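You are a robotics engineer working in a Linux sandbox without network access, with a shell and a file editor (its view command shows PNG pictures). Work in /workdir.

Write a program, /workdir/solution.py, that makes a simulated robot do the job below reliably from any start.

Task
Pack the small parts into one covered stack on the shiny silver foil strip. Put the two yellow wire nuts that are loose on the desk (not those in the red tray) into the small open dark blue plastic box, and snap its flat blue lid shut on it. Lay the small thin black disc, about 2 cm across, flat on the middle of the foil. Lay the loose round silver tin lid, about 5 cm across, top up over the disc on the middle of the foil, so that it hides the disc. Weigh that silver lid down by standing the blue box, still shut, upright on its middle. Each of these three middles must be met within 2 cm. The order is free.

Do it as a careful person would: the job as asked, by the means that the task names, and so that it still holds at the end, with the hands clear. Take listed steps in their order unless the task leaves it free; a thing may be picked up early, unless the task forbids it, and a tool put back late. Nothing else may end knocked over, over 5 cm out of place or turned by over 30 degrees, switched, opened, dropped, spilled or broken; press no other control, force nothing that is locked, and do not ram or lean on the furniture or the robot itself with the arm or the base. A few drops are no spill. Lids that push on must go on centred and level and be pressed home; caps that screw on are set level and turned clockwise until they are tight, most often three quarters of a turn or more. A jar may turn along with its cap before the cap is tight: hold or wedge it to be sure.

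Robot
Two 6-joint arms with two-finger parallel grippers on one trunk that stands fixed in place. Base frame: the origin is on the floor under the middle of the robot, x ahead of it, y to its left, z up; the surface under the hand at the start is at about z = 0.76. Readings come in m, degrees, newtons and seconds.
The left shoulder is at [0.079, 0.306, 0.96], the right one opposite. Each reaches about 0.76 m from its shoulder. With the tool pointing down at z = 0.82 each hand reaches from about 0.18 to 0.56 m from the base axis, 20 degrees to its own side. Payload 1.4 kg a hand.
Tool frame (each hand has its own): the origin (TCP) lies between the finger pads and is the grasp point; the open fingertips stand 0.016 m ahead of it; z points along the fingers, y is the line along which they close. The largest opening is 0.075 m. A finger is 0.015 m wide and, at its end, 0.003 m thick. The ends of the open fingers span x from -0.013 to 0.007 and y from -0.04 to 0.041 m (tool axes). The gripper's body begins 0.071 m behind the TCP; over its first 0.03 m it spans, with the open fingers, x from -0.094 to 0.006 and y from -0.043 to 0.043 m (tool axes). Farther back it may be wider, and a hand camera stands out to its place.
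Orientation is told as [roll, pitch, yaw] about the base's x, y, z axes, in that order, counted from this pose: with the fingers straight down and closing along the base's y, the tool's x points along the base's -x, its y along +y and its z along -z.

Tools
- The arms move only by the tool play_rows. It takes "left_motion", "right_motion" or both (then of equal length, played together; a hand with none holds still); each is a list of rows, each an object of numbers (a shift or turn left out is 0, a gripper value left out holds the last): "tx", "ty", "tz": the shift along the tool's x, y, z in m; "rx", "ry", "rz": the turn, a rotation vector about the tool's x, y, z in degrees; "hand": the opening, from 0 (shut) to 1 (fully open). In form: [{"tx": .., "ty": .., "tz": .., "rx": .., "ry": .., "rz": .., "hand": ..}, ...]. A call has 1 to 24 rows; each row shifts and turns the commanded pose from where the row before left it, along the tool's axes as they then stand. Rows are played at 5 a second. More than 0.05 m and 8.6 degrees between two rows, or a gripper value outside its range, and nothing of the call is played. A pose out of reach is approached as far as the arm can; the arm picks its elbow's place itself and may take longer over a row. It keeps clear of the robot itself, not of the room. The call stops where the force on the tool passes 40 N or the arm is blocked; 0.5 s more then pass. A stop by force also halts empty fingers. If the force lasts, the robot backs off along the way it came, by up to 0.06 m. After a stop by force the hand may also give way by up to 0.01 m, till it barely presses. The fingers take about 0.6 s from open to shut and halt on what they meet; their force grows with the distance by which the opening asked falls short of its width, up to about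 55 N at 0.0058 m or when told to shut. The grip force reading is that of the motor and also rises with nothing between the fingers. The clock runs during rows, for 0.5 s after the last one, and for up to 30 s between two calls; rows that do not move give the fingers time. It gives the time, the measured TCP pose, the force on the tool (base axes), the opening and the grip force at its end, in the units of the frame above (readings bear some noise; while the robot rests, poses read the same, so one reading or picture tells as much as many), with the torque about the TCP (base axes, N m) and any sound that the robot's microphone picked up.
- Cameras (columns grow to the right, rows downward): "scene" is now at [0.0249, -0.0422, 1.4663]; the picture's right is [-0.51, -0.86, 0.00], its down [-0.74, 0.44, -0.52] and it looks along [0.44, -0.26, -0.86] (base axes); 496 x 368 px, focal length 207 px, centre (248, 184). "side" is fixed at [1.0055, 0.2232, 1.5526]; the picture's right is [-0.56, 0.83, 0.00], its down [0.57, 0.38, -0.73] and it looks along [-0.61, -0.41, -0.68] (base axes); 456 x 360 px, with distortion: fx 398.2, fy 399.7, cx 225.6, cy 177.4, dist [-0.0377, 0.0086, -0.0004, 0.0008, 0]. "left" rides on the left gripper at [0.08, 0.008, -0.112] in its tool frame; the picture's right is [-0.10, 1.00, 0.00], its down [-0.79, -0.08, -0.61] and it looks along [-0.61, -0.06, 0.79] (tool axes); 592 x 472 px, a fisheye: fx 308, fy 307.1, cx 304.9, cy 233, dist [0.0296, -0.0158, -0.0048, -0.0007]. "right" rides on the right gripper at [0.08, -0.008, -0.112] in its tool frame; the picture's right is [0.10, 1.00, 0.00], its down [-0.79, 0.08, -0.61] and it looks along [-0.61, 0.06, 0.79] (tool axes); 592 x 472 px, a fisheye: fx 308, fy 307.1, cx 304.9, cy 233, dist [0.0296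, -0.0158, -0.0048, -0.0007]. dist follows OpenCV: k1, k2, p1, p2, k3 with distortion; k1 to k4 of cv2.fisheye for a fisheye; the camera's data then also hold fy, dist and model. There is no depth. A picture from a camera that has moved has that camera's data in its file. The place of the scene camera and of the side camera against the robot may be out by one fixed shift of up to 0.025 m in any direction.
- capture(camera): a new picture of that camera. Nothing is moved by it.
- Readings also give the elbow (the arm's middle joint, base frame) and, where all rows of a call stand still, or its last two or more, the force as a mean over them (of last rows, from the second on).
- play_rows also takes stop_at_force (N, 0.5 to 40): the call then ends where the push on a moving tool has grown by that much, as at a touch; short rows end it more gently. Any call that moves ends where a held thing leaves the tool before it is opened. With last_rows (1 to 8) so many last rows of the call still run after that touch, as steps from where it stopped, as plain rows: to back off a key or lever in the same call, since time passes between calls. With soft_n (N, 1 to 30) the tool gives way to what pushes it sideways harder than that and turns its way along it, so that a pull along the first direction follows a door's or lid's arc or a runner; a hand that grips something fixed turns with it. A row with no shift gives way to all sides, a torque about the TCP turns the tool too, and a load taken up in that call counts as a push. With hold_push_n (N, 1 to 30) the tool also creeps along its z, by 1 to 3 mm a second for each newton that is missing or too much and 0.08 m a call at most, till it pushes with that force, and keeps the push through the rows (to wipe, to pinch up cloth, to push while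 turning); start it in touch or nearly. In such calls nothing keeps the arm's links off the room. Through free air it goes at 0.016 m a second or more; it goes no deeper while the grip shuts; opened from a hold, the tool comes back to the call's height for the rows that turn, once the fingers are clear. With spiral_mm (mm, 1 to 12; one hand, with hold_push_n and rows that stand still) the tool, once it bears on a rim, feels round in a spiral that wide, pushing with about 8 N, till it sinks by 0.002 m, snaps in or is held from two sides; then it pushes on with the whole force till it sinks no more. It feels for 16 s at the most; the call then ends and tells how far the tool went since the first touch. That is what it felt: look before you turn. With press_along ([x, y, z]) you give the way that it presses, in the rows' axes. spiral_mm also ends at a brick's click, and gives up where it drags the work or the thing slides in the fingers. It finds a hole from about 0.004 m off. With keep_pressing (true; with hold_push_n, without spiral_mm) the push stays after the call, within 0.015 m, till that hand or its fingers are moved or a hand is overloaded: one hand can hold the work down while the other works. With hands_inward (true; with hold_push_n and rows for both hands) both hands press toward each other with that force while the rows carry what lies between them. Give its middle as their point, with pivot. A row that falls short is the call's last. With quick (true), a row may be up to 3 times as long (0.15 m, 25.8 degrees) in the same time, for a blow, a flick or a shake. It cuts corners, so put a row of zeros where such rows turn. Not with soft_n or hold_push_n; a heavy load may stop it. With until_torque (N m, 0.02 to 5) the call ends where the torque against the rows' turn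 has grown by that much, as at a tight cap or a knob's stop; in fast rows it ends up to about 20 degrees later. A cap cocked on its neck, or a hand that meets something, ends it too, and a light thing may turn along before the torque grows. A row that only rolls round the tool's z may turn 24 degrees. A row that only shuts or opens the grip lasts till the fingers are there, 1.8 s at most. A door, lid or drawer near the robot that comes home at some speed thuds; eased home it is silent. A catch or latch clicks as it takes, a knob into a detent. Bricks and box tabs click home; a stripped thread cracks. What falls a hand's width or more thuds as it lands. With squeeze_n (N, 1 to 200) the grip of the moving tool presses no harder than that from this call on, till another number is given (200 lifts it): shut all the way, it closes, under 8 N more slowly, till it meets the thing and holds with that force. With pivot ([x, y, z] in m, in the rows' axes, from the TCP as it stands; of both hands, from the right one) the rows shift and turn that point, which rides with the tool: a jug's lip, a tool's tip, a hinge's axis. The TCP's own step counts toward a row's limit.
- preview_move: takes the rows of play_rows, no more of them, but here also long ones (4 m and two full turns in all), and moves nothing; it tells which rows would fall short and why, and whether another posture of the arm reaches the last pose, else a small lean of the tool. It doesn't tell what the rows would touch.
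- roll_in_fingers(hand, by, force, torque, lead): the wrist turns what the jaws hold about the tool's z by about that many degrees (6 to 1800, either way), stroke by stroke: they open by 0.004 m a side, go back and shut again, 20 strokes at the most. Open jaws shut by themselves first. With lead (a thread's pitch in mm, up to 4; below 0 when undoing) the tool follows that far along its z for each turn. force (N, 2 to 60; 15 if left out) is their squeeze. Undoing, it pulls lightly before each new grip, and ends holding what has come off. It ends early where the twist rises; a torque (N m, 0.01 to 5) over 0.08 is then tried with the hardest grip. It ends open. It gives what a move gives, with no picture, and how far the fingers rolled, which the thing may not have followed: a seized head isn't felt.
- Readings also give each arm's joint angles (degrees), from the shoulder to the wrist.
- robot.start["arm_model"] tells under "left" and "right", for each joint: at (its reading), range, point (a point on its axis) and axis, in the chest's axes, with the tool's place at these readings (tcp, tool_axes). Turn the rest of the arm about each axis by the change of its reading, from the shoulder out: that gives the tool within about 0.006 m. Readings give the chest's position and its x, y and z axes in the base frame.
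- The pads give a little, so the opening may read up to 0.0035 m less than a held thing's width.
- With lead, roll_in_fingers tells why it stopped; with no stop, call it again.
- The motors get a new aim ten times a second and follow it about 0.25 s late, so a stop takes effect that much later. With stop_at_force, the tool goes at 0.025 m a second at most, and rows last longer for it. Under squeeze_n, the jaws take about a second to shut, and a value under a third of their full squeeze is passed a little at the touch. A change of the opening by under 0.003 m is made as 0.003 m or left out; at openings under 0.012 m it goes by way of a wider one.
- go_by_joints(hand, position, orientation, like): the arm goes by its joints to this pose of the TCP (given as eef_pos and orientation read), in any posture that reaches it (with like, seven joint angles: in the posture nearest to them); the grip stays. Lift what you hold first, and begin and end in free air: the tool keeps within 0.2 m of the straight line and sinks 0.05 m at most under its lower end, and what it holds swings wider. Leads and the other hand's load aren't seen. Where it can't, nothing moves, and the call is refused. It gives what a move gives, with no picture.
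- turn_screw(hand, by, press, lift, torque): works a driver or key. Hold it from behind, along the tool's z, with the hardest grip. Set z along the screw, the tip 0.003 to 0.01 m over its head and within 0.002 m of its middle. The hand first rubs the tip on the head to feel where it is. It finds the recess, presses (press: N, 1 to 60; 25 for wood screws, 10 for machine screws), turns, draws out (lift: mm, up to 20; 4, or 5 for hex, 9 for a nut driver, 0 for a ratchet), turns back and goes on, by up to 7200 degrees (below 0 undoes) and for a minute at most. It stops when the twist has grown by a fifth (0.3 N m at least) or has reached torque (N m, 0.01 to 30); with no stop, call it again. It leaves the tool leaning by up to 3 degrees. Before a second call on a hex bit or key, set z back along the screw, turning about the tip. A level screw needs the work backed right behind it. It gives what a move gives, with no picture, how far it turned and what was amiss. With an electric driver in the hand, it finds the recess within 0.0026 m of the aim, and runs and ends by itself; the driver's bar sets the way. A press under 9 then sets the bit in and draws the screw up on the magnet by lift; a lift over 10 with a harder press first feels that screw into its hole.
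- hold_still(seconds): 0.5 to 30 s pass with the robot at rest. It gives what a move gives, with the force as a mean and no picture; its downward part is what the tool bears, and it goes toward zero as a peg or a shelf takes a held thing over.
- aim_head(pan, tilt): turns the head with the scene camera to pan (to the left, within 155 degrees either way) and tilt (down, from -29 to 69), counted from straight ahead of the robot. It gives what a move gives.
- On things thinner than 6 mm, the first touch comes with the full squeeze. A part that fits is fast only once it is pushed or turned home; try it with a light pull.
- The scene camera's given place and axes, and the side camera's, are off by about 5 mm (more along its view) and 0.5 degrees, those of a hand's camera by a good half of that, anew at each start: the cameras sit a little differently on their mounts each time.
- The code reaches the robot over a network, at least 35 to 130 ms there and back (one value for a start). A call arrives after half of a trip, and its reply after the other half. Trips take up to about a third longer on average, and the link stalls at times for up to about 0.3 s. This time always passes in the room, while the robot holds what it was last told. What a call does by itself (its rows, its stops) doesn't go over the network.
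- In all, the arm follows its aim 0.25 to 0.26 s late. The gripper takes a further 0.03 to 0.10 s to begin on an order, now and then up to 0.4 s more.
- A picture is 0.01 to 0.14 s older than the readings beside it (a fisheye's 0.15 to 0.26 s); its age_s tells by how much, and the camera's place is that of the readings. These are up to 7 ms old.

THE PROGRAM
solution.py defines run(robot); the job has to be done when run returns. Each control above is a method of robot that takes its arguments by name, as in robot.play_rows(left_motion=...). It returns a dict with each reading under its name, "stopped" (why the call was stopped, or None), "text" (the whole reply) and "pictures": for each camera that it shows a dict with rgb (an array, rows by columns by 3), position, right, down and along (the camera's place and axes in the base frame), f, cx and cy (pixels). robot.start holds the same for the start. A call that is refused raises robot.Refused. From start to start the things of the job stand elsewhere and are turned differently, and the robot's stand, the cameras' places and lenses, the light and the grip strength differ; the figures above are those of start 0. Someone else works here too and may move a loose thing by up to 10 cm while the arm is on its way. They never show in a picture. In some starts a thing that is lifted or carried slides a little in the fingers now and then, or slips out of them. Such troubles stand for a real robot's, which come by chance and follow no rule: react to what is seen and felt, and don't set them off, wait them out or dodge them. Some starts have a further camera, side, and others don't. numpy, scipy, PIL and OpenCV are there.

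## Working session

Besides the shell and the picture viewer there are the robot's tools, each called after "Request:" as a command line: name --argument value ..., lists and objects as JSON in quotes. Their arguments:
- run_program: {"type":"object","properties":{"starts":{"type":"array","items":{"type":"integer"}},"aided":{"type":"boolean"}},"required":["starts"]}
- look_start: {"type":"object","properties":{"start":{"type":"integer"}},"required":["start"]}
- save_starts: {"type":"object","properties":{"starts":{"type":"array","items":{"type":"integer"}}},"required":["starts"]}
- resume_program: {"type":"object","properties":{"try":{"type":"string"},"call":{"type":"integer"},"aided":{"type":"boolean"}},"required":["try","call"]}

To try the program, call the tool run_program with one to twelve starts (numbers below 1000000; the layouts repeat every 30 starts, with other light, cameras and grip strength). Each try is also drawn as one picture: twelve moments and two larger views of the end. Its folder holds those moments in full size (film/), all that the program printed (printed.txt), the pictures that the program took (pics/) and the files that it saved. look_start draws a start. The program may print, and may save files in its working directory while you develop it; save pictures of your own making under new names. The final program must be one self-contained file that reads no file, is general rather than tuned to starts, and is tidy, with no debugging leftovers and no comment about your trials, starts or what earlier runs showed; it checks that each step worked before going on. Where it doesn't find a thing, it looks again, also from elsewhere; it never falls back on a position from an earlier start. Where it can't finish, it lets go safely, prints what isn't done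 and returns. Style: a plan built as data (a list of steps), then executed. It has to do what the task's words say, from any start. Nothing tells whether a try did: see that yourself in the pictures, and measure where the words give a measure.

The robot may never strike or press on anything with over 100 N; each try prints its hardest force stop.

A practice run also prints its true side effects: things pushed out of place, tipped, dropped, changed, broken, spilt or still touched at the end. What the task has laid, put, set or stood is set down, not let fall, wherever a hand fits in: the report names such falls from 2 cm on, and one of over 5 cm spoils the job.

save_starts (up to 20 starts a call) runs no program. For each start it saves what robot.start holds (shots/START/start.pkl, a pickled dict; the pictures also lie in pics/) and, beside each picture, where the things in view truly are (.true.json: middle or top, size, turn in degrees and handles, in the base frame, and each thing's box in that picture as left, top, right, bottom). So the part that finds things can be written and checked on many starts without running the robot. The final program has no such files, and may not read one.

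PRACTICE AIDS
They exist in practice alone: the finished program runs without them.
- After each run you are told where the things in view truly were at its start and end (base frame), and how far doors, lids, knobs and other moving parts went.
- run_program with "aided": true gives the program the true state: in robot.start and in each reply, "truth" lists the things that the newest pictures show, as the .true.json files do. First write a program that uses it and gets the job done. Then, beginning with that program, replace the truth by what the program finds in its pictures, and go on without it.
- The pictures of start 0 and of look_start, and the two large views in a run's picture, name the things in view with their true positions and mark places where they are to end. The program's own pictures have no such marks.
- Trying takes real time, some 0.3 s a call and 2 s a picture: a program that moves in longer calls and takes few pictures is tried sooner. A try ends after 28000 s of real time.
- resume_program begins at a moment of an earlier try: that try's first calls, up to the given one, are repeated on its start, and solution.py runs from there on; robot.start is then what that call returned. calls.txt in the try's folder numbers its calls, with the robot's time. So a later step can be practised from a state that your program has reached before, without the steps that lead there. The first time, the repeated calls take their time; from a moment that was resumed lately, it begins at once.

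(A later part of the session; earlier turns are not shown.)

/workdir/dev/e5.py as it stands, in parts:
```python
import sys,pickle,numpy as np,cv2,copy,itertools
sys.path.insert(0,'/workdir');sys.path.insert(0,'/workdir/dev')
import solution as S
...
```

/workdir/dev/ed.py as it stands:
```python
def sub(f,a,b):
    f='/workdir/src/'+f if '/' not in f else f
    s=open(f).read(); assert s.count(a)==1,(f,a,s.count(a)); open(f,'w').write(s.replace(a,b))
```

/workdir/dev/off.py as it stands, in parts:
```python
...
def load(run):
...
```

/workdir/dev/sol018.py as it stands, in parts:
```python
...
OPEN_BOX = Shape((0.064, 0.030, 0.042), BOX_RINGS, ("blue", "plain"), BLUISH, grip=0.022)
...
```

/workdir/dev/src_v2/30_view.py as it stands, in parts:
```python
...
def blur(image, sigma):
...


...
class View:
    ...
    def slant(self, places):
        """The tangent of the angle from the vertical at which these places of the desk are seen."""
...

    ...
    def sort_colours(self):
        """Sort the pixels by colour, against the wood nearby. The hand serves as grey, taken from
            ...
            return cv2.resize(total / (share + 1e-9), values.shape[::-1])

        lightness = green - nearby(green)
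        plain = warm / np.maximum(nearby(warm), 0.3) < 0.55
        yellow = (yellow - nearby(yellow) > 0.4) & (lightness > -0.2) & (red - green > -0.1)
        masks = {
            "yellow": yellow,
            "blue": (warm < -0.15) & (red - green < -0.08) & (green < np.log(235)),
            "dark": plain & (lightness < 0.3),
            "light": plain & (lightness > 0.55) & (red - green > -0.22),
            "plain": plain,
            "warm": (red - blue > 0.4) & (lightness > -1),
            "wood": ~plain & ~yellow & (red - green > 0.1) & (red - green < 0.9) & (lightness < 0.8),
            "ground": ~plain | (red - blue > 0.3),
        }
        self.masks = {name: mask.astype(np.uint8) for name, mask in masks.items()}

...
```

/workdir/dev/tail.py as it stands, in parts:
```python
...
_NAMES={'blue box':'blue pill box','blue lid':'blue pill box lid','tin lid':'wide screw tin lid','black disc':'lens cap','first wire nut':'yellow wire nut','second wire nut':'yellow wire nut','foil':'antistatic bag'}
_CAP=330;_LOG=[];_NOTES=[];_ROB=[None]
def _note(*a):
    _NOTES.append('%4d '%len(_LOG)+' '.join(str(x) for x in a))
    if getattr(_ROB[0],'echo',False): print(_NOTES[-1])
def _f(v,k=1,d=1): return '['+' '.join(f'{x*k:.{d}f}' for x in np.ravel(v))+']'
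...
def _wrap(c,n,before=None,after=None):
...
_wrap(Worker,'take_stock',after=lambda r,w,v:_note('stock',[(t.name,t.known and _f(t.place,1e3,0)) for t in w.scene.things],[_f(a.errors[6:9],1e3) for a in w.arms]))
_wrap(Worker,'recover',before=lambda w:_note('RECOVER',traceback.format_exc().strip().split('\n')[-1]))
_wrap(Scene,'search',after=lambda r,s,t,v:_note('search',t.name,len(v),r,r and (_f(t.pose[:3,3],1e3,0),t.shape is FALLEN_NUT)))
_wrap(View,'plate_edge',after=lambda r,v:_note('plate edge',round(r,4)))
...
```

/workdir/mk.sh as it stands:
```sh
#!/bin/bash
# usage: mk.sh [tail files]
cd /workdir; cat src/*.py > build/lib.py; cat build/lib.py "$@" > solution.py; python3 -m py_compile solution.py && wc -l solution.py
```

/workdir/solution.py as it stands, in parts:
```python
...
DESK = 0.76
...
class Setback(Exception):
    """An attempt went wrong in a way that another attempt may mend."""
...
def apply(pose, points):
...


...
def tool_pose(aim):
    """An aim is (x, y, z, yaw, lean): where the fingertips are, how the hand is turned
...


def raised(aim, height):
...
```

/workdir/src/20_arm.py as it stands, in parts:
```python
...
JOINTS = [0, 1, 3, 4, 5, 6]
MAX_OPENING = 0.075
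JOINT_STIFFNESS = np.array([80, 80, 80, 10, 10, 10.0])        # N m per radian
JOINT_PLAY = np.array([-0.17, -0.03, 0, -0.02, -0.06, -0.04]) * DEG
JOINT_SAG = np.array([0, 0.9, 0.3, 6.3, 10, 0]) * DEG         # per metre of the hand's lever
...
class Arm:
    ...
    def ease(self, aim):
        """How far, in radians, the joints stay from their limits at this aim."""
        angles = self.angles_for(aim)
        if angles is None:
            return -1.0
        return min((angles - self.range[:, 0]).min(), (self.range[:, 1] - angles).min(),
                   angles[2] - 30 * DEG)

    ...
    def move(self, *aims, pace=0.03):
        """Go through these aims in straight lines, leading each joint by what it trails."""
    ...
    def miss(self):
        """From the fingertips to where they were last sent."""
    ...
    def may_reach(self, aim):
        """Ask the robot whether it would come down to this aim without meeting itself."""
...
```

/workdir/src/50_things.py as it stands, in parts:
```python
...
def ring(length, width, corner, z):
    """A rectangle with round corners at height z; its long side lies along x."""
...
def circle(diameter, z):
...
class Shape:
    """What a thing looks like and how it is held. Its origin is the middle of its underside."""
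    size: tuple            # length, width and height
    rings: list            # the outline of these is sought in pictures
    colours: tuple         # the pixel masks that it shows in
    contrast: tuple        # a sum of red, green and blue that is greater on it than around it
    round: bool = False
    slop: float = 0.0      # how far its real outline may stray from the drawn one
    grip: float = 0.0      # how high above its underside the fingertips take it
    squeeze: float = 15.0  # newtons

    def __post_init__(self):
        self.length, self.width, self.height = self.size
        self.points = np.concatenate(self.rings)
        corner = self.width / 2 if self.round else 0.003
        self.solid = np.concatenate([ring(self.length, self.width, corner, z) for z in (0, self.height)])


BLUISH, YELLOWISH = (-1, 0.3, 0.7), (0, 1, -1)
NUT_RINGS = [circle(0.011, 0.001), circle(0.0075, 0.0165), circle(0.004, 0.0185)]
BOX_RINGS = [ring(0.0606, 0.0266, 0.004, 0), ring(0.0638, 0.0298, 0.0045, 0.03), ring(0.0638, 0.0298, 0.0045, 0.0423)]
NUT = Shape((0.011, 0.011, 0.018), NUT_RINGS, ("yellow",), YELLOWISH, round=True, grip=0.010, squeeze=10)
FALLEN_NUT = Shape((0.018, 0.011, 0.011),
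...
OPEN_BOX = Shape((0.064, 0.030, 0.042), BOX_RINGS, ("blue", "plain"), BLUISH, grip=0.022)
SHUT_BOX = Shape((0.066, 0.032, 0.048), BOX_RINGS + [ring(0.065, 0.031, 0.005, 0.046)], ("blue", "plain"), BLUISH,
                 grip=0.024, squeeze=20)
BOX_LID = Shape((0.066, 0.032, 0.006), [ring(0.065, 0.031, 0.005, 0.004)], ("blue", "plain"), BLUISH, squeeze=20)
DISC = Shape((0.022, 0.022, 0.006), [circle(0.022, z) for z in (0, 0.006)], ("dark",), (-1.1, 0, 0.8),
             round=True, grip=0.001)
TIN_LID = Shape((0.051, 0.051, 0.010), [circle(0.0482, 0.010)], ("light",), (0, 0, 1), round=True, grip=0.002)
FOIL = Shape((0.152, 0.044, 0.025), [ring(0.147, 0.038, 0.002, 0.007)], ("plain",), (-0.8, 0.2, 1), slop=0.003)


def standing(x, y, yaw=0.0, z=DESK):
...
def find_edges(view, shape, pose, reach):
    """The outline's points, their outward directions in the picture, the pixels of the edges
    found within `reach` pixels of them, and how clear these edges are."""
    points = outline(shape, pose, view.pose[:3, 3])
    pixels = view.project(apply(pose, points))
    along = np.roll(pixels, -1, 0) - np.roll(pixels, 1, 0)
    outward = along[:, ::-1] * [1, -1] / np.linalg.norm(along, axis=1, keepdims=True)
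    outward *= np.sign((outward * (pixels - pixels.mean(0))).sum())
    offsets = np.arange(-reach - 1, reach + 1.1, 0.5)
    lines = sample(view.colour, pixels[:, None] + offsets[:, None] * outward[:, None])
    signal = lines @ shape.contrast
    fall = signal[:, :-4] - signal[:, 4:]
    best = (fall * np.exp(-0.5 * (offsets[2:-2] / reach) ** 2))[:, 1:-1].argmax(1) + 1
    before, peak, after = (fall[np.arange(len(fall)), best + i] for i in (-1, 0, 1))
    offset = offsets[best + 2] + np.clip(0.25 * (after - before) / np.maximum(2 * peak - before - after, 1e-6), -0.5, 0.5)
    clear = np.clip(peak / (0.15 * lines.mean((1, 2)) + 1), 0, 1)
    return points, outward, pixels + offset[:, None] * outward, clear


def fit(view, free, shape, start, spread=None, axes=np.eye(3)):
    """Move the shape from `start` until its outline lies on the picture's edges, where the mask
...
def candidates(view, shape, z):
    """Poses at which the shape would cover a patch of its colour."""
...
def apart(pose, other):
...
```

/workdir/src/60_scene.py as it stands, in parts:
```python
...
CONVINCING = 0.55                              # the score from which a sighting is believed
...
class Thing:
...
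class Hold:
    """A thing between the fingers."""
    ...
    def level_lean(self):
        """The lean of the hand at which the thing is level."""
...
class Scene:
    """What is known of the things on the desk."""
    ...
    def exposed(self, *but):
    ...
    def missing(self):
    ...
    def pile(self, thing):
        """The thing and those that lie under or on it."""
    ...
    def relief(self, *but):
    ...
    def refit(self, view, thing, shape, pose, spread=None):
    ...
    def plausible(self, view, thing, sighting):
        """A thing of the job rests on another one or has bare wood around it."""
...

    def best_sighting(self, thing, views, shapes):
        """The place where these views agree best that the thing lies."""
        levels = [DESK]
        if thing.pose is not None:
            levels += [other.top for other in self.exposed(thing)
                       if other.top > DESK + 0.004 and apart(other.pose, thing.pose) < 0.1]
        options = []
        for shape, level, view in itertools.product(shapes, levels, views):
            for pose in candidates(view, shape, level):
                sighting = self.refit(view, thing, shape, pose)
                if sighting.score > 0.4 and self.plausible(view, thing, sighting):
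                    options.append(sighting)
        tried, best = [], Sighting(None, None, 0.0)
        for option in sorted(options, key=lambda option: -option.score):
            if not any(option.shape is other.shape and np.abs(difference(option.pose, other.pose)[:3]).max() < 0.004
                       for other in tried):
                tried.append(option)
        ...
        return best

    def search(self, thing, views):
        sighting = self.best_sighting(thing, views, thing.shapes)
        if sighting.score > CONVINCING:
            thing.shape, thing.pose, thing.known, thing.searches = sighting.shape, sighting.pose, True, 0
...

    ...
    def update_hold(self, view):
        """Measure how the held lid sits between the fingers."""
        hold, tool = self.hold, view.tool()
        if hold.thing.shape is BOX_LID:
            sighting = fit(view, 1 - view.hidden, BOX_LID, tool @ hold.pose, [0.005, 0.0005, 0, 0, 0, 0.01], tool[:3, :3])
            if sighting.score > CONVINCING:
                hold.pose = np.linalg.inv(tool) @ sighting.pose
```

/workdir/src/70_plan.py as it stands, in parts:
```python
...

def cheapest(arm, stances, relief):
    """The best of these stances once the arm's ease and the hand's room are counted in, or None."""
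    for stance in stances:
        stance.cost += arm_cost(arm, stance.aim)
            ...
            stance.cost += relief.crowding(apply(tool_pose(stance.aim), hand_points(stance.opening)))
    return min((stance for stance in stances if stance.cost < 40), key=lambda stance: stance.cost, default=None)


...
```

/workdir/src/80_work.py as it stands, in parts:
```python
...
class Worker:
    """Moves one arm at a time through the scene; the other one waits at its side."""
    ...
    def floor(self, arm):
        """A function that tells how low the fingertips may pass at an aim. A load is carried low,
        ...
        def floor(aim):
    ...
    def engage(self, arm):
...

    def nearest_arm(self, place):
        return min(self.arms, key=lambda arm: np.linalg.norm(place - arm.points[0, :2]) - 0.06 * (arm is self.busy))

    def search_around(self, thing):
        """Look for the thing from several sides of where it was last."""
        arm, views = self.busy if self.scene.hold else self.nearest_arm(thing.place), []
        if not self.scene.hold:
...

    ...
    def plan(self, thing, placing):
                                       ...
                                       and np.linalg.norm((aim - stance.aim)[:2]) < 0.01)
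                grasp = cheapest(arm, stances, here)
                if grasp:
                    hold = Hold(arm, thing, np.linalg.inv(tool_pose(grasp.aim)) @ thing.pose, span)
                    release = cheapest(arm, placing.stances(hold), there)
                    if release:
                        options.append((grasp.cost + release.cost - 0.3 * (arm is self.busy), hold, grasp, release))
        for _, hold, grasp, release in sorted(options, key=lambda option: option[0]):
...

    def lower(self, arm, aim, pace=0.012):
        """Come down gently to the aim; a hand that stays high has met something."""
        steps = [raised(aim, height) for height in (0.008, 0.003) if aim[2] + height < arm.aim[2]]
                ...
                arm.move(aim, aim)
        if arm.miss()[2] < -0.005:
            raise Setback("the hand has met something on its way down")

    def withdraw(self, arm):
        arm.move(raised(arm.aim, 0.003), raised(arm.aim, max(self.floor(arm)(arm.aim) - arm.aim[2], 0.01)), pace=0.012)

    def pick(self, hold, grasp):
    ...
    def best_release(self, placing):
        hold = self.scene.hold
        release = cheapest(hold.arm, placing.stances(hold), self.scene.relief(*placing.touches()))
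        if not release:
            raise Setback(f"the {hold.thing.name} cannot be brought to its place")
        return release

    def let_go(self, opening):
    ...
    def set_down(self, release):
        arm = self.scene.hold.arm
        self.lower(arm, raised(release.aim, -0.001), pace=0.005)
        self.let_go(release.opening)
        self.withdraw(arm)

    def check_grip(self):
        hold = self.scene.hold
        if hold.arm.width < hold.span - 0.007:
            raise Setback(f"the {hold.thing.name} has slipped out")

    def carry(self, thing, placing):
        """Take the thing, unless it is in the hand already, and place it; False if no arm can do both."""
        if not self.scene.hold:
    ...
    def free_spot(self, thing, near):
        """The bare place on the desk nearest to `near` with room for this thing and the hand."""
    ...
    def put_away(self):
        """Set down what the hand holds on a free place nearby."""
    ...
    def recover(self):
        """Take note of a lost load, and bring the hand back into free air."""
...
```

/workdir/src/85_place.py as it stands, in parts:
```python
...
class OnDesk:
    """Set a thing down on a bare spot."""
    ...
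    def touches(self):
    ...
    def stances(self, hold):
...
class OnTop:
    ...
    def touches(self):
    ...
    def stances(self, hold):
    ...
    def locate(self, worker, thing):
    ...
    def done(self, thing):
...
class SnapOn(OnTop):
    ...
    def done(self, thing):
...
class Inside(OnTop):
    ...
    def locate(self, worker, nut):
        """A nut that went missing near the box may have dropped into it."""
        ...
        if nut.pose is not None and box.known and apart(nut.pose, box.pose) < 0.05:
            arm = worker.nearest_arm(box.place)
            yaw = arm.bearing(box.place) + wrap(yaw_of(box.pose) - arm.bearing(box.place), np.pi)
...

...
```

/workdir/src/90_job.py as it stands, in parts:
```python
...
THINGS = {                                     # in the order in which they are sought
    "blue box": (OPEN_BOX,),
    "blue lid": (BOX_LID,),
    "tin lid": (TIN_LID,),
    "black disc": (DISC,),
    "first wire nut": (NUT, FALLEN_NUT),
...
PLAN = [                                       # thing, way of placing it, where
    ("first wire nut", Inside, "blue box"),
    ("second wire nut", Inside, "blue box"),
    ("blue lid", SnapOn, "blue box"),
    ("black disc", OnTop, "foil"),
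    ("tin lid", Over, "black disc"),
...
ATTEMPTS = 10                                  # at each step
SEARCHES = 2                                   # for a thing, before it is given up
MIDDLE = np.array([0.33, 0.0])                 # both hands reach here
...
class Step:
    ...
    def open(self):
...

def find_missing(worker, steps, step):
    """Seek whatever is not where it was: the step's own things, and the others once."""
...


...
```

View /workdir/view/pics.png

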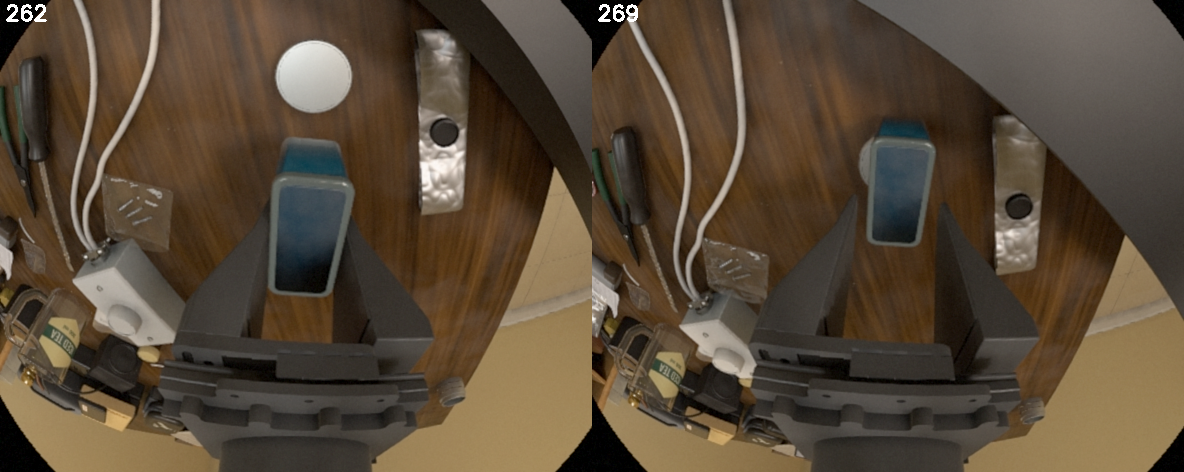

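```bash
cd /workdir && rm -rf dev/src_v3 && cp -r src dev/src_v3 && cat > /tmp/p1.py <<'E'
import sys;sys.path.insert(0,'/workdir/dev')
from ed import sub
# shapes
sub('50_things.py','''    contrast: tuple        # a sum of red, green and blue that is greater on it than around it
''','''    contrasts: list        # sums of red, green and blue, one of which is greater on it than around it
''')
sub('50_things.py','BLUISH, YELLOWISH = (-1, 0.3, 0.7), (0, 1, -1)','BLUISH, YELLOWISH = [(-1, 0.3, 0.7)], [(0, 1, -1)]')
sub('50_things.py','''BOX_LID = Shape((0.066, 0.032, 0.006), [ring(0.065, 0.031, 0.005, 0.004)], ("blue", "plain"), BLUISH, squeeze=20)
DISC = Shape((0.022, 0.022, 0.006), [circle(0.022, z) for z in (0, 0.006)], ("dark",), (-1.1, 0, 0.8),
             round=True, grip=0.001)
TIN_LID = Shape((0.051, 0.051, 0.010), [circle(0.0482, 0.010)], ("light",), (0, 0, 1), round=True, grip=0.002)
FOIL = Shape((0.152, 0.044, 0.025), [ring(0.147, 0.038, 0.002, 0.007)], ("plain",), (-0.8, 0.2, 1), slop=0.003)
''','''BOX_LID = Shape((0.066, 0.032, 0.006), LID_RINGS, ("blue", "plain"), BLUISH, squeeze=20)
DISC = Shape((0.022, 0.022, 0.006), [circle(0.022, z) for z in (0, 0.006)], ("dark",),
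             [(-1.1, 0, 0.8), (-0.2, -0.2, -0.2)], round=True, grip=0.001)
TIN_LID = Shape((0.051, 0.051, 0.010), [circle(0.0482, 0.010)], ("light",), [(0, 0, 1)], round=True, grip=0.002)
FOIL = Shape((0.152, 0.044, 0.025), [ring(0.147, 0.038, 0.002, 0.007)], ("plain",), [(-0.8, 0.2, 1)], slop=0.003)
''')
sub('50_things.py','''NUT = Shape((0.011''','''LID_RINGS = [ring(0.065, 0.031, 0.006, 0.001), ring(0.0655, 0.0315, 0.006, 0.005)]
NUT = Shape((0.011''')
sub('50_things.py','''SHUT_BOX = Shape((0.066, 0.032, 0.048), BOX_RINGS + [ring(0.065, 0.031, 0.005, 0.046)], ("blue", "plain"), BLUISH,
                 grip=0.024, squeeze=20)''','''SHUT_BOX = Shape((0.066, 0.032, 0.048), BOX_RINGS + [part + [0, 0, 0.042] for part in LID_RINGS], ("blue", "plain"),
                 BLUISH, grip=0.024, squeeze=20)''')
sub('50_things.py','''    signal = lines @ shape.contrast
    fall = signal[:, :-4] - signal[:, 4:]
''','''    fall = ((lines[:, :-4] - lines[:, 4:]) @ np.transpose(shape.contrasts)).max(2)
''')
sub('30_view.py','''            "dark": plain & (lightness < 0.3),''','''            "dark": plain & ((lightness < 0.3) | (green < blur(green, 20) - 0.15)),''')
# arm
sub('20_arm.py','''        if angles is None:
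            return -1.0
''','''        camera = (tool_pose(aim) @ self.mount)[:2, 3]
        if angles is None or np.linalg.norm(camera - self.points[0, :2]) < SHOULDER_ROOM:
            return -1.0
''')
sub('20_arm.py','''MAX_OPENING = 0.075
''','''MAX_OPENING = 0.075
SHOULDER_ROOM = 0.085                                         # kept between the camera and the arm's own base
''')
# scene
sub('60_scene.py','''        """Measure how the held lid sits between the fingers."""
        hold, tool = self.hold, view.tool()
        if hold.thing.shape is BOX_LID:
            sighting = fit(view, 1 - view.hidden, BOX_LID, tool @ hold.pose, [0.005, 0.0005, 0, 0, 0, 0.01], tool[:3, :3])
            if sighting.score > CONVINCING:
                hold.pose = np.linalg.inv(tool) @ sighting.pose
''','''        """Measure how the load sits between the fingers, where it may have slid down and tilted."""
        hold, tool, shape = self.hold, view.tool(), self.hold.thing.shape
        free = 1 - view.hidden * (shape is not SHUT_BOX)
        steady, slid = (fit(view, free, shape, tool @ hold.pose, spread, tool[:3, :3])
                        for spread in ([0.005, 0.0005, 0, 0, 0, 0.01], [0.002, 0.0005, 0.006, 0, 0.1 * (not shape.round), 0.01]))
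        sighting = slid if slid.score > steady.score + 0.1 else steady
        if sighting.score > CONVINCING:
            hold.pose = np.linalg.inv(tool) @ sighting.pose
''')
sub('60_scene.py','''        for shape, level, view in itertools.product(shapes, levels, views):
            for pose in candidates(view, shape, level):
                sighting = self.refit(view, thing, shape, pose)
                if sighting.score > 0.4 and self.plausible(view, thing, sighting):
                    options.append(sighting)
''','''        for shape, view in itertools.product(shapes, views):
            for pose in itertools.chain(guesses, *(candidates(view, shape, level) for level in levels)):
                sighting = self.refit(view, thing, shape, pose)
                if sighting.score > 0.4 and self.plausible(view, thing, sighting):
                    options.append(sighting)
''')
sub('60_scene.py','def best_sighting(self, thing, views, shapes):','def best_sighting(self, thing, views, shapes, guesses=()):')
sub('60_scene.py','''        sighting = self.best_sighting(thing, views, thing.shapes)
''','''        sighting = self.best_sighting(thing, views, thing.shapes, self.places_on_foil(thing))
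''')
sub('60_scene.py','''    def search(self, thing, views):
''','''    def places_on_foil(self, thing):
        """On the foil no colour sets the disc or the tin lid apart, so they are tried all over it."""
        grid = np.mgrid[-0.07:0.071:0.01, -0.02:0.021:0.01].reshape(2, -1).T
        return [foil.pose @ standing(x, y, 0, foil.top - DESK) for foil in self.exposed() for x, y in grid
                if foil.shape is FOIL and thing.shape in (DISC, TIN_LID) and apart(foil.pose, thing.pose) < 0.1]

    def search(self, thing, views):
''')
# plan
sub('70_plan.py','''def cheapest(arm, stances, relief):
    """The best of these stances once the arm's ease and the hand's room are counted in, or None."""
''','''def ranked(arm, stances, relief):
    """The stances that will do, the best first, once the arm's ease and the hand's room are counted in."""
''')
sub('70_plan.py','''    return min((stance for stance in stances if stance.cost < 40), key=lambda stance: stance.cost, default=None)''',
'''    return sorted((stance for stance in stances if stance.cost < 40), key=lambda stance: stance.cost)''')
sub('80_work.py','''                grasp = cheapest(arm, stances, here)
                if grasp:
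                    hold = Hold(arm, thing, np.linalg.inv(tool_pose(grasp.aim)) @ thing.pose, span)
                    release = cheapest(arm, placing.stances(hold), there)
                    if release:
''','''                for grasp in ranked(arm, stances, here)[:1]:
                    hold = Hold(arm, thing, np.linalg.inv(tool_pose(grasp.aim)) @ thing.pose, span)
                    for release in ranked(arm, placing.stances(hold), there)[:1]:
''')
sub('80_work.py','''        release = cheapest(hold.arm, placing.stances(hold), self.scene.relief(*placing.touches()))
        if not release:
            raise Setback(f"the {hold.thing.name} cannot be brought to its place")
        return release
''','''        for release in ranked(hold.arm, placing.stances(hold), self.scene.relief(*placing.touches()))[:8]:
            if hold.arm.may_reach(release.aim):
                return release
        raise Setback(f"the {hold.thing.name} cannot be brought to its place")
''')
sub('80_work.py','''    def lower(self, arm, aim, pace=0.012):
        """Come down gently to the aim; a hand that stays high has met something."""''','''    def lower(self, arm, aim, pace=0.012, early=0.005):
        """Come down gently to the aim; a hand that stays higher than `early` has met something."""''')
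sub('80_work.py','''        if arm.miss()[2] < -0.005:''','''        if arm.miss()[2] < -early:''')
sub('80_work.py','''        arm.move(raised(arm.aim, 0.003), raised(arm.aim, max(self.floor(arm)(arm.aim) - arm.aim[2], 0.01)), pace=0.012)
''','''        rise = self.floor(arm)(arm.aim) - arm.aim[2]
        if rise > 0.005:
            arm.move(raised(arm.aim, 0.003), raised(arm.aim, rise), pace=0.012)
''')
sub('80_work.py','''        self.lower(arm, raised(release.aim, -0.001), pace=0.005)
''','''        self.lower(arm, raised(release.aim, -0.001), pace=0.005, early=0.012)     # a load that has slid lands early
''')
sub('80_work.py','''    def nearest_arm(self, place):
        return min(''','''    def arm_for(self, place):
        """The arm to look at this place with: the one that is loaded, or else the nearer one."""
        if self.scene.hold:
            return self.busy
        return min(''')
sub('80_work.py','''self.busy if self.scene.hold else self.nearest_arm(thing.place), []''','''self.arm_for(thing.place), []''')
sub('85_place.py','worker.nearest_arm(box.place)','worker.arm_for(box.place)')
sub('80_work.py','''        if arm:
            self.withdraw(arm)
''','''        if arm:
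            self.withdraw(arm)

    def stand_down(self):
        """Let go of any load where that is safe, and take the hands clear."""
        if self.scene.hold:
            self.put_away()
        self.engage(None)
''')
s=open('/workdir/src/90_job.py').read()
i=s.index('def find_missing')
s=s[:i]+'''def find_missing(worker, step):
    """Seek whatever is not where it was: the step's own things, and the others once."""
    needed = (step.placing.base, step.thing)
    for thing in worker.scene.missing():
        if not thing.known and thing.searches < (SEARCHES if thing in needed else 1):
            if thing is step.thing:
                step.placing.locate(worker, thing)
            else:
                worker.locate(thing)
    for thing in needed:
        if not thing.known:
            if thing.searches >= SEARCHES:
                step.attempts = ATTEMPTS
            raise Setback(f"the {thing.name} was not found")


def attempt(worker, step, later):
    """Do the step, or what has to come before it: clear the way, or bring its thing within reach."""
    scene, thing, base = worker.scene, step.thing, step.placing.base
    find_missing(worker, step)
    if step.done():
        return
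    if scene.hold and (scene.hold.thing is not thing or scene.hold.placings > 2):
        worker.put_away()
    blocking = [other for other in scene.exposed(thing, base) if other in later and other.top > base.top
                and (other in scene.pile(base) or other in scene.pile(thing) and other.top > thing.top)]
    if blocking and not scene.hold:
        moved = max(blocking, key=lambda other: other.top)
        worker.carry(moved, OnDesk(worker.free_spot(moved, MIDDLE)))
    elif not worker.carry(thing, step.placing):
        worker.carry(thing, OnDesk(worker.free_spot(thing, MIDDLE)))


def succeeds(worker, action, *arguments):
    """Run the action from a safe state, and tell whether it came to its end."""
    try:
        worker.recover()
        action(worker, *arguments)
    except (Setback, worker.robot.Refused) as setback:
        print("Setback:", setback)
        return False
    return True


def run(robot):
    things = {name: Thing(name, shapes) for name, shapes in THINGS.items()}
    worker = Worker(robot, list(things.values()))
    steps = [Step(things[name], way(worker.scene, things[base])) for name, way, base in PLAN]
    if succeeds(worker, Worker.begin):
        while step := next((step for step in steps if step.open()), None):
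            step.attempts += 1
            succeeds(worker, attempt, step, [other.thing for other in steps[steps.index(step) + 1:]])
    any(succeeds(worker, Worker.stand_down) for _ in range(3))
    for step in steps:
        if not step.done():
            print(f"Not done: the {step.thing.name} is not in its place")
'''
open('/workdir/src/90_job.py','w').write(s)
sub('/workdir/dev/tail.py',"_CAP=330","_CAP=560")
sub('/workdir/dev/tail.py',"""_wrap(Worker,'recover',before=lambda w:_note('RECOVER',traceback.format_exc().strip().split('\\n')[-1]))""",
"""_print=print
def print(*a):
    _NOTES.append('%4d PRINT '%len(_LOG)+' '.join(map(str,a)));_print(*a)""")
sub('/workdir/dev/tail.py',"if getattr(_ROB[0],'echo',False): print(_NOTES[-1])","if getattr(_ROB[0],'echo',False): _print(_NOTES[-1])")
E
python3 /tmp/p1.py && ./mk.sh dev/tail.py && cat > dev/e6.py <<'E'
import sys,pickle,numpy as np,copy
sys.path.insert(0,'/workdir')
import solution as S
SH={'tin lid':S.TIN_LID,'black disc':S.DISC,'blue lid':S.BOX_LID,'blue box':S.SHUT_BOX,'first wire nut':S.NUT,'second wire nut':S.NUT}
np.set_printoptions(suppress=True,linewidth=200)
class A: pass
for run in ['018_start0','018_start3','018_start4','018_start5']:
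    last=None;a=A();a.greys=[];ds=[]
    for o in pickle.load(open(f'/tmp/views_{run}.pkl','rb')):
        v=o['view'];v.arm=a;v.sort_colours();v.tool=lambda:o['tool']
        t=[t for t in o['truth'] if t['name']=='lens cap']
        if t and t[0]['centre'][2]<0.77 and v.slant(np.array(t[0]['centre'][:2]))<1:
            s=S.fit(v,1-v.hidden,S.DISC,S.standing(*t[0]['centre'][:2],0,t[0]['centre'][2]-0.003));ds.append(f"{o['call']}:{s.score:.2f}")
        if not o['hold']: last=None;continue
        n=o['hold'][0];sh=SH[n]
        if 'nut' in n: continue
        if not last: last=S.Scene([]);last.hold=S.Hold(a,S.Thing(n,(),sh),o['hold'][1],0)
        last.update_hold(v)
        t=[np.array(t['centre']) for t in o['truth'] if t['name']==S._NAMES[n]]
        loc=S.apply(np.linalg.inv(o['tool']),t[0]);mid=np.array([0,0,{S.SHUT_BOX:0.021}.get(sh,sh.height/2)])
        print(run[-1],o['call'],n,(loc*1e3).round(1),(S.apply(last.hold.pose,mid)*1e3).round(1),round(last.hold.level_lean()/S.DEG,1),end=' ; ')
    print('\n',' '.join(ds))
E
python3 dev/e6.py
```

```text
1793 solution.py
0 133 blue lid [-4.2  0.1 12.7] [-4.3  0.2 12.5] -0.2 ; 0 158 black disc [-6.   0.2 14.6] [-4.6  0.1 14.6] 0.1 ; 0 182 tin lid [-4.4 -1.1 13. ] [-5.9  0.1 15.1] 0.1 ; 0 185 tin lid [-5.1 -1.4 12.9] [-6.   0.4 15.1] 0.1 ; 0 189 tin lid [-3.   0.1 12.6] [-5.9 -0.1 15.1] 0.1 ; 0 193 tin lid [-3.5 -1.  12.9] [-2.2 -0.1 11.4] 0.1 ; 0 196 tin lid [-3.1 -0.5 12.4] [-2.5 -0.1 11.4] 0.1 ; 0 199 tin lid [-5.1 -0.8 12.3] [-2.5 -0.1 11.4] 0.1 ; 0 202 tin lid [-3.4 -0.2 16.4] [-3.5  0.  17.1] 0.1 ; 0 205 tin lid [-3.6 -1.3 18.1] [-5.4 -0.  21.4] 0.1 ; 0 212 tin lid [-3.8 -0.5 17.3] [-5.5  0.2 21.4] 0.1 ; 0 215 tin lid [-2.7 -0.8 18.2] [-5.4  0.3 21.4] 0.1 ; 0 218 tin lid [-4.3 -0.7 18. ] [-5.4  0.3 21.4] 0.1 ; 0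 221 tin lid [-3.6 -1.2 17.7] [-5.4  0.2 21.4] 0.1 ; 0 224 tin lid [-3.7 -2.  17.8] [-5.4  0.1 21.4] 0.1 ; 
 77:0.00 86:0.95 96:0.97 102:0.00 109:0.96 120:0.97 133:0.00 146:0.95 151:0.92 169:0.89 175:0.00 182:0.92 185:0.70 189:0.93 193:0.92 196:0.93 199:0.93 202:0.97 205:0.22 212:0.90 215:0.92 218:0.94 221:0.96 224:0.23 236:0.93 239:0.00
3 146 blue lid [-4.4  0.2 12.8] [-2.8  0.  12.4] -0.2 ; 3 174 black disc [-1.3  1.7 12.1] [-2.7  0.1 12.8] 0.2 ; 3 195 tin lid [-2.8  1.2 12.7] [-4.3 -0.1 13.1] -12.3 ; 3 198 tin lid [-4.8  1.6 12.2] [-4.1  0.  13.1] -12.3 ; 3 201 tin lid [-1.9  0.6 12.6] [-4.4 -0.  13.1] -12.3 ; 3 204 tin lid [-2.4  0.9 12.9] [-4.2 -0.1 13.1] -12.3 ; 3 207 tin lid [-3.1  1.8 12.1] [-4.2 -0.2 13.1] -12.3 ; 3 314 tin lid [-4.6  1.4 12.2] [-6.9  0.1 15.7] 0.0 ; 3 317 tin lid [-3.1  0.8 12.6] [-7.1  0.2 15.7] 0.0 ; 3 321 tin lid [-6.7  0.2 12.4] [-7.   0.1 15.7] 0.0 ; 3 325 tin lid [-3.6  1.2 12.6] [-7.   0.1 15.7] 0.0 ; 
 76:0.94 84:0.00 103:0.86 112:0.96 132:0.00 164:0.96 182:0.92 188:0.95 195:0.98 198:0.93 201:0.96 204:0.96 207:0.03 215:0.98 218:0.96 221:0.92 224:0.97 227:0.00 230:0.93 234:0.96 237:0.00 240:0.94 243:0.00 246:0.97 251:0.97 254:0.98 260:0.97 263:0.98 266:0.93 270:0.00 287:0.98 290:0.93 293:0.95 296:0.96 299:0.93 305:0.95 314:0.92 317:0.94 321:0.94 325:0.97
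4 134 blue lid [-4.7  1.1 12.8] [-3.4  0.2 12.9] -0.3 ; 4 168 black disc [-4.4 -0.2 13.4] [-3.8  0.3 13.9] 0.0 ; 
 83:0.00 94:0.00 108:0.97 119:0.91 134:0.03 155:0.00 160:0.90 176:0.90 179:0.88 183:0.91 188:0.96 191:0.94 194:0.92 197:0.93 200:0.93
5 133 blue lid [ 0.8  3.7 13.1] [-3.   1.1 13.1] -0.2 ; 5 157 black disc [-3.5 -3.1 12.3] [-3.9  1.  13.5] 0.1 ; 5 179 tin lid [-2.4 -0.9 10.9] [-6.7  1.  13.1] -0.3 ; 5 182 tin lid [-5.3 -2.  11.1] [-6.7  1.2 13.1] -0.3 ; 5 186 tin lid [-2.5  1.4 13.7] [-6.7  1.2 13.1] -0.3 ; 5 190 tin lid [-2.2 -0.7 16.3] [-5.   1.3 17.3] -0.3 ; 5 193 tin lid [-2.8  1.6 15.9] [-5.   1.3 17.3] -0.3 ; 5 196 tin lid [-4.2 -2.3 15.4] [-5.1  1.1 17.3] -0.3 ; 5 199 tin lid [-2.2 -2.3 16.4] [-5.   1.  17.3] -0.3 ; 5 202 tin lid [-1.8 -0.2 16.2] [-5.   0.7 17.3] -0.3 ; 5 208 tin lid [-2.6 -0.8 16.5] [-2.7  0.7 14. ] -0.3 ; 5 211 tin lid [-3.3  1.6 16.5] [-2.7  0.7 14. ] -0.3 ; 5 214 tin lid [-4.1 -2.8 15.9] [-2.7  0.7 14. ] -0.3 ; 5 217 tin lid [-2.5 -2.  16.4] [-2.8  0.8 14. ] -0.3 ; 5 220 tin lid [-2.   0.4 15.6] [-2.8  0.6 14. ] -0.3 ; 5 262 blue box [ 1.2 -0.2 15.4] [-3.9  1.1 15.8] -0.5 ; 
 77:0.00 86:0.55 96:0.96 102:0.92 109:0.96 120:0.96 133:0.00 149:0.94 165:0.94 172:0.00 179:0.95 182:0.94 186:0.95 190:0.97 193:0.93 196:0.96 199:0.95 202:0.25 208:0.97 211:0.93 214:0.96 217:0.95 220:0.28 255:0.91 262:0.91
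```

```bash
cd /workdir && cat > /tmp/p2.py <<'E'
import sys;sys.path.insert(0,'/workdir/dev')
from ed import sub
sub('60_scene.py','''        """Measure how the load sits between the fingers, where it may have slid down and tilted."""
        hold, tool, shape = self.hold, view.tool(), self.hold.thing.shape
        free = 1 - view.hidden * (shape is not SHUT_BOX)
        steady, slid = (fit(view, free, shape, tool @ hold.pose, spread, tool[:3, :3])
                        for spread in ([0.005, 0.0005, 0, 0, 0, 0.01], [0.002, 0.0005, 0.006, 0, 0.1 * (not shape.round), 0.01]))
''','''        """Measure how the box or its lid sits between the fingers, where it may have slid down and tilted."""
        hold, tool, shape = self.hold, view.tool(), self.hold.thing.shape
        if shape not in (BOX_LID, OPEN_BOX, SHUT_BOX):
            return
        free = 1 - view.hidden * (shape is BOX_LID)       # the box stands out in front of the fingers
        steady, slid = (fit(view, free, shape, tool @ hold.pose, spread, tool[:3, :3])
                        for spread in ([0.005, 0.0005, 0, 0, 0, 0.01], [0.002, 0.0005, 0.006, 0, 0.1, 0.01]))
''')
E
python3 /tmp/p2.py && ./mk.sh dev/tail.py && rm /tmp/views_018_start3.pkl
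```

```text
1795 solution.py
```

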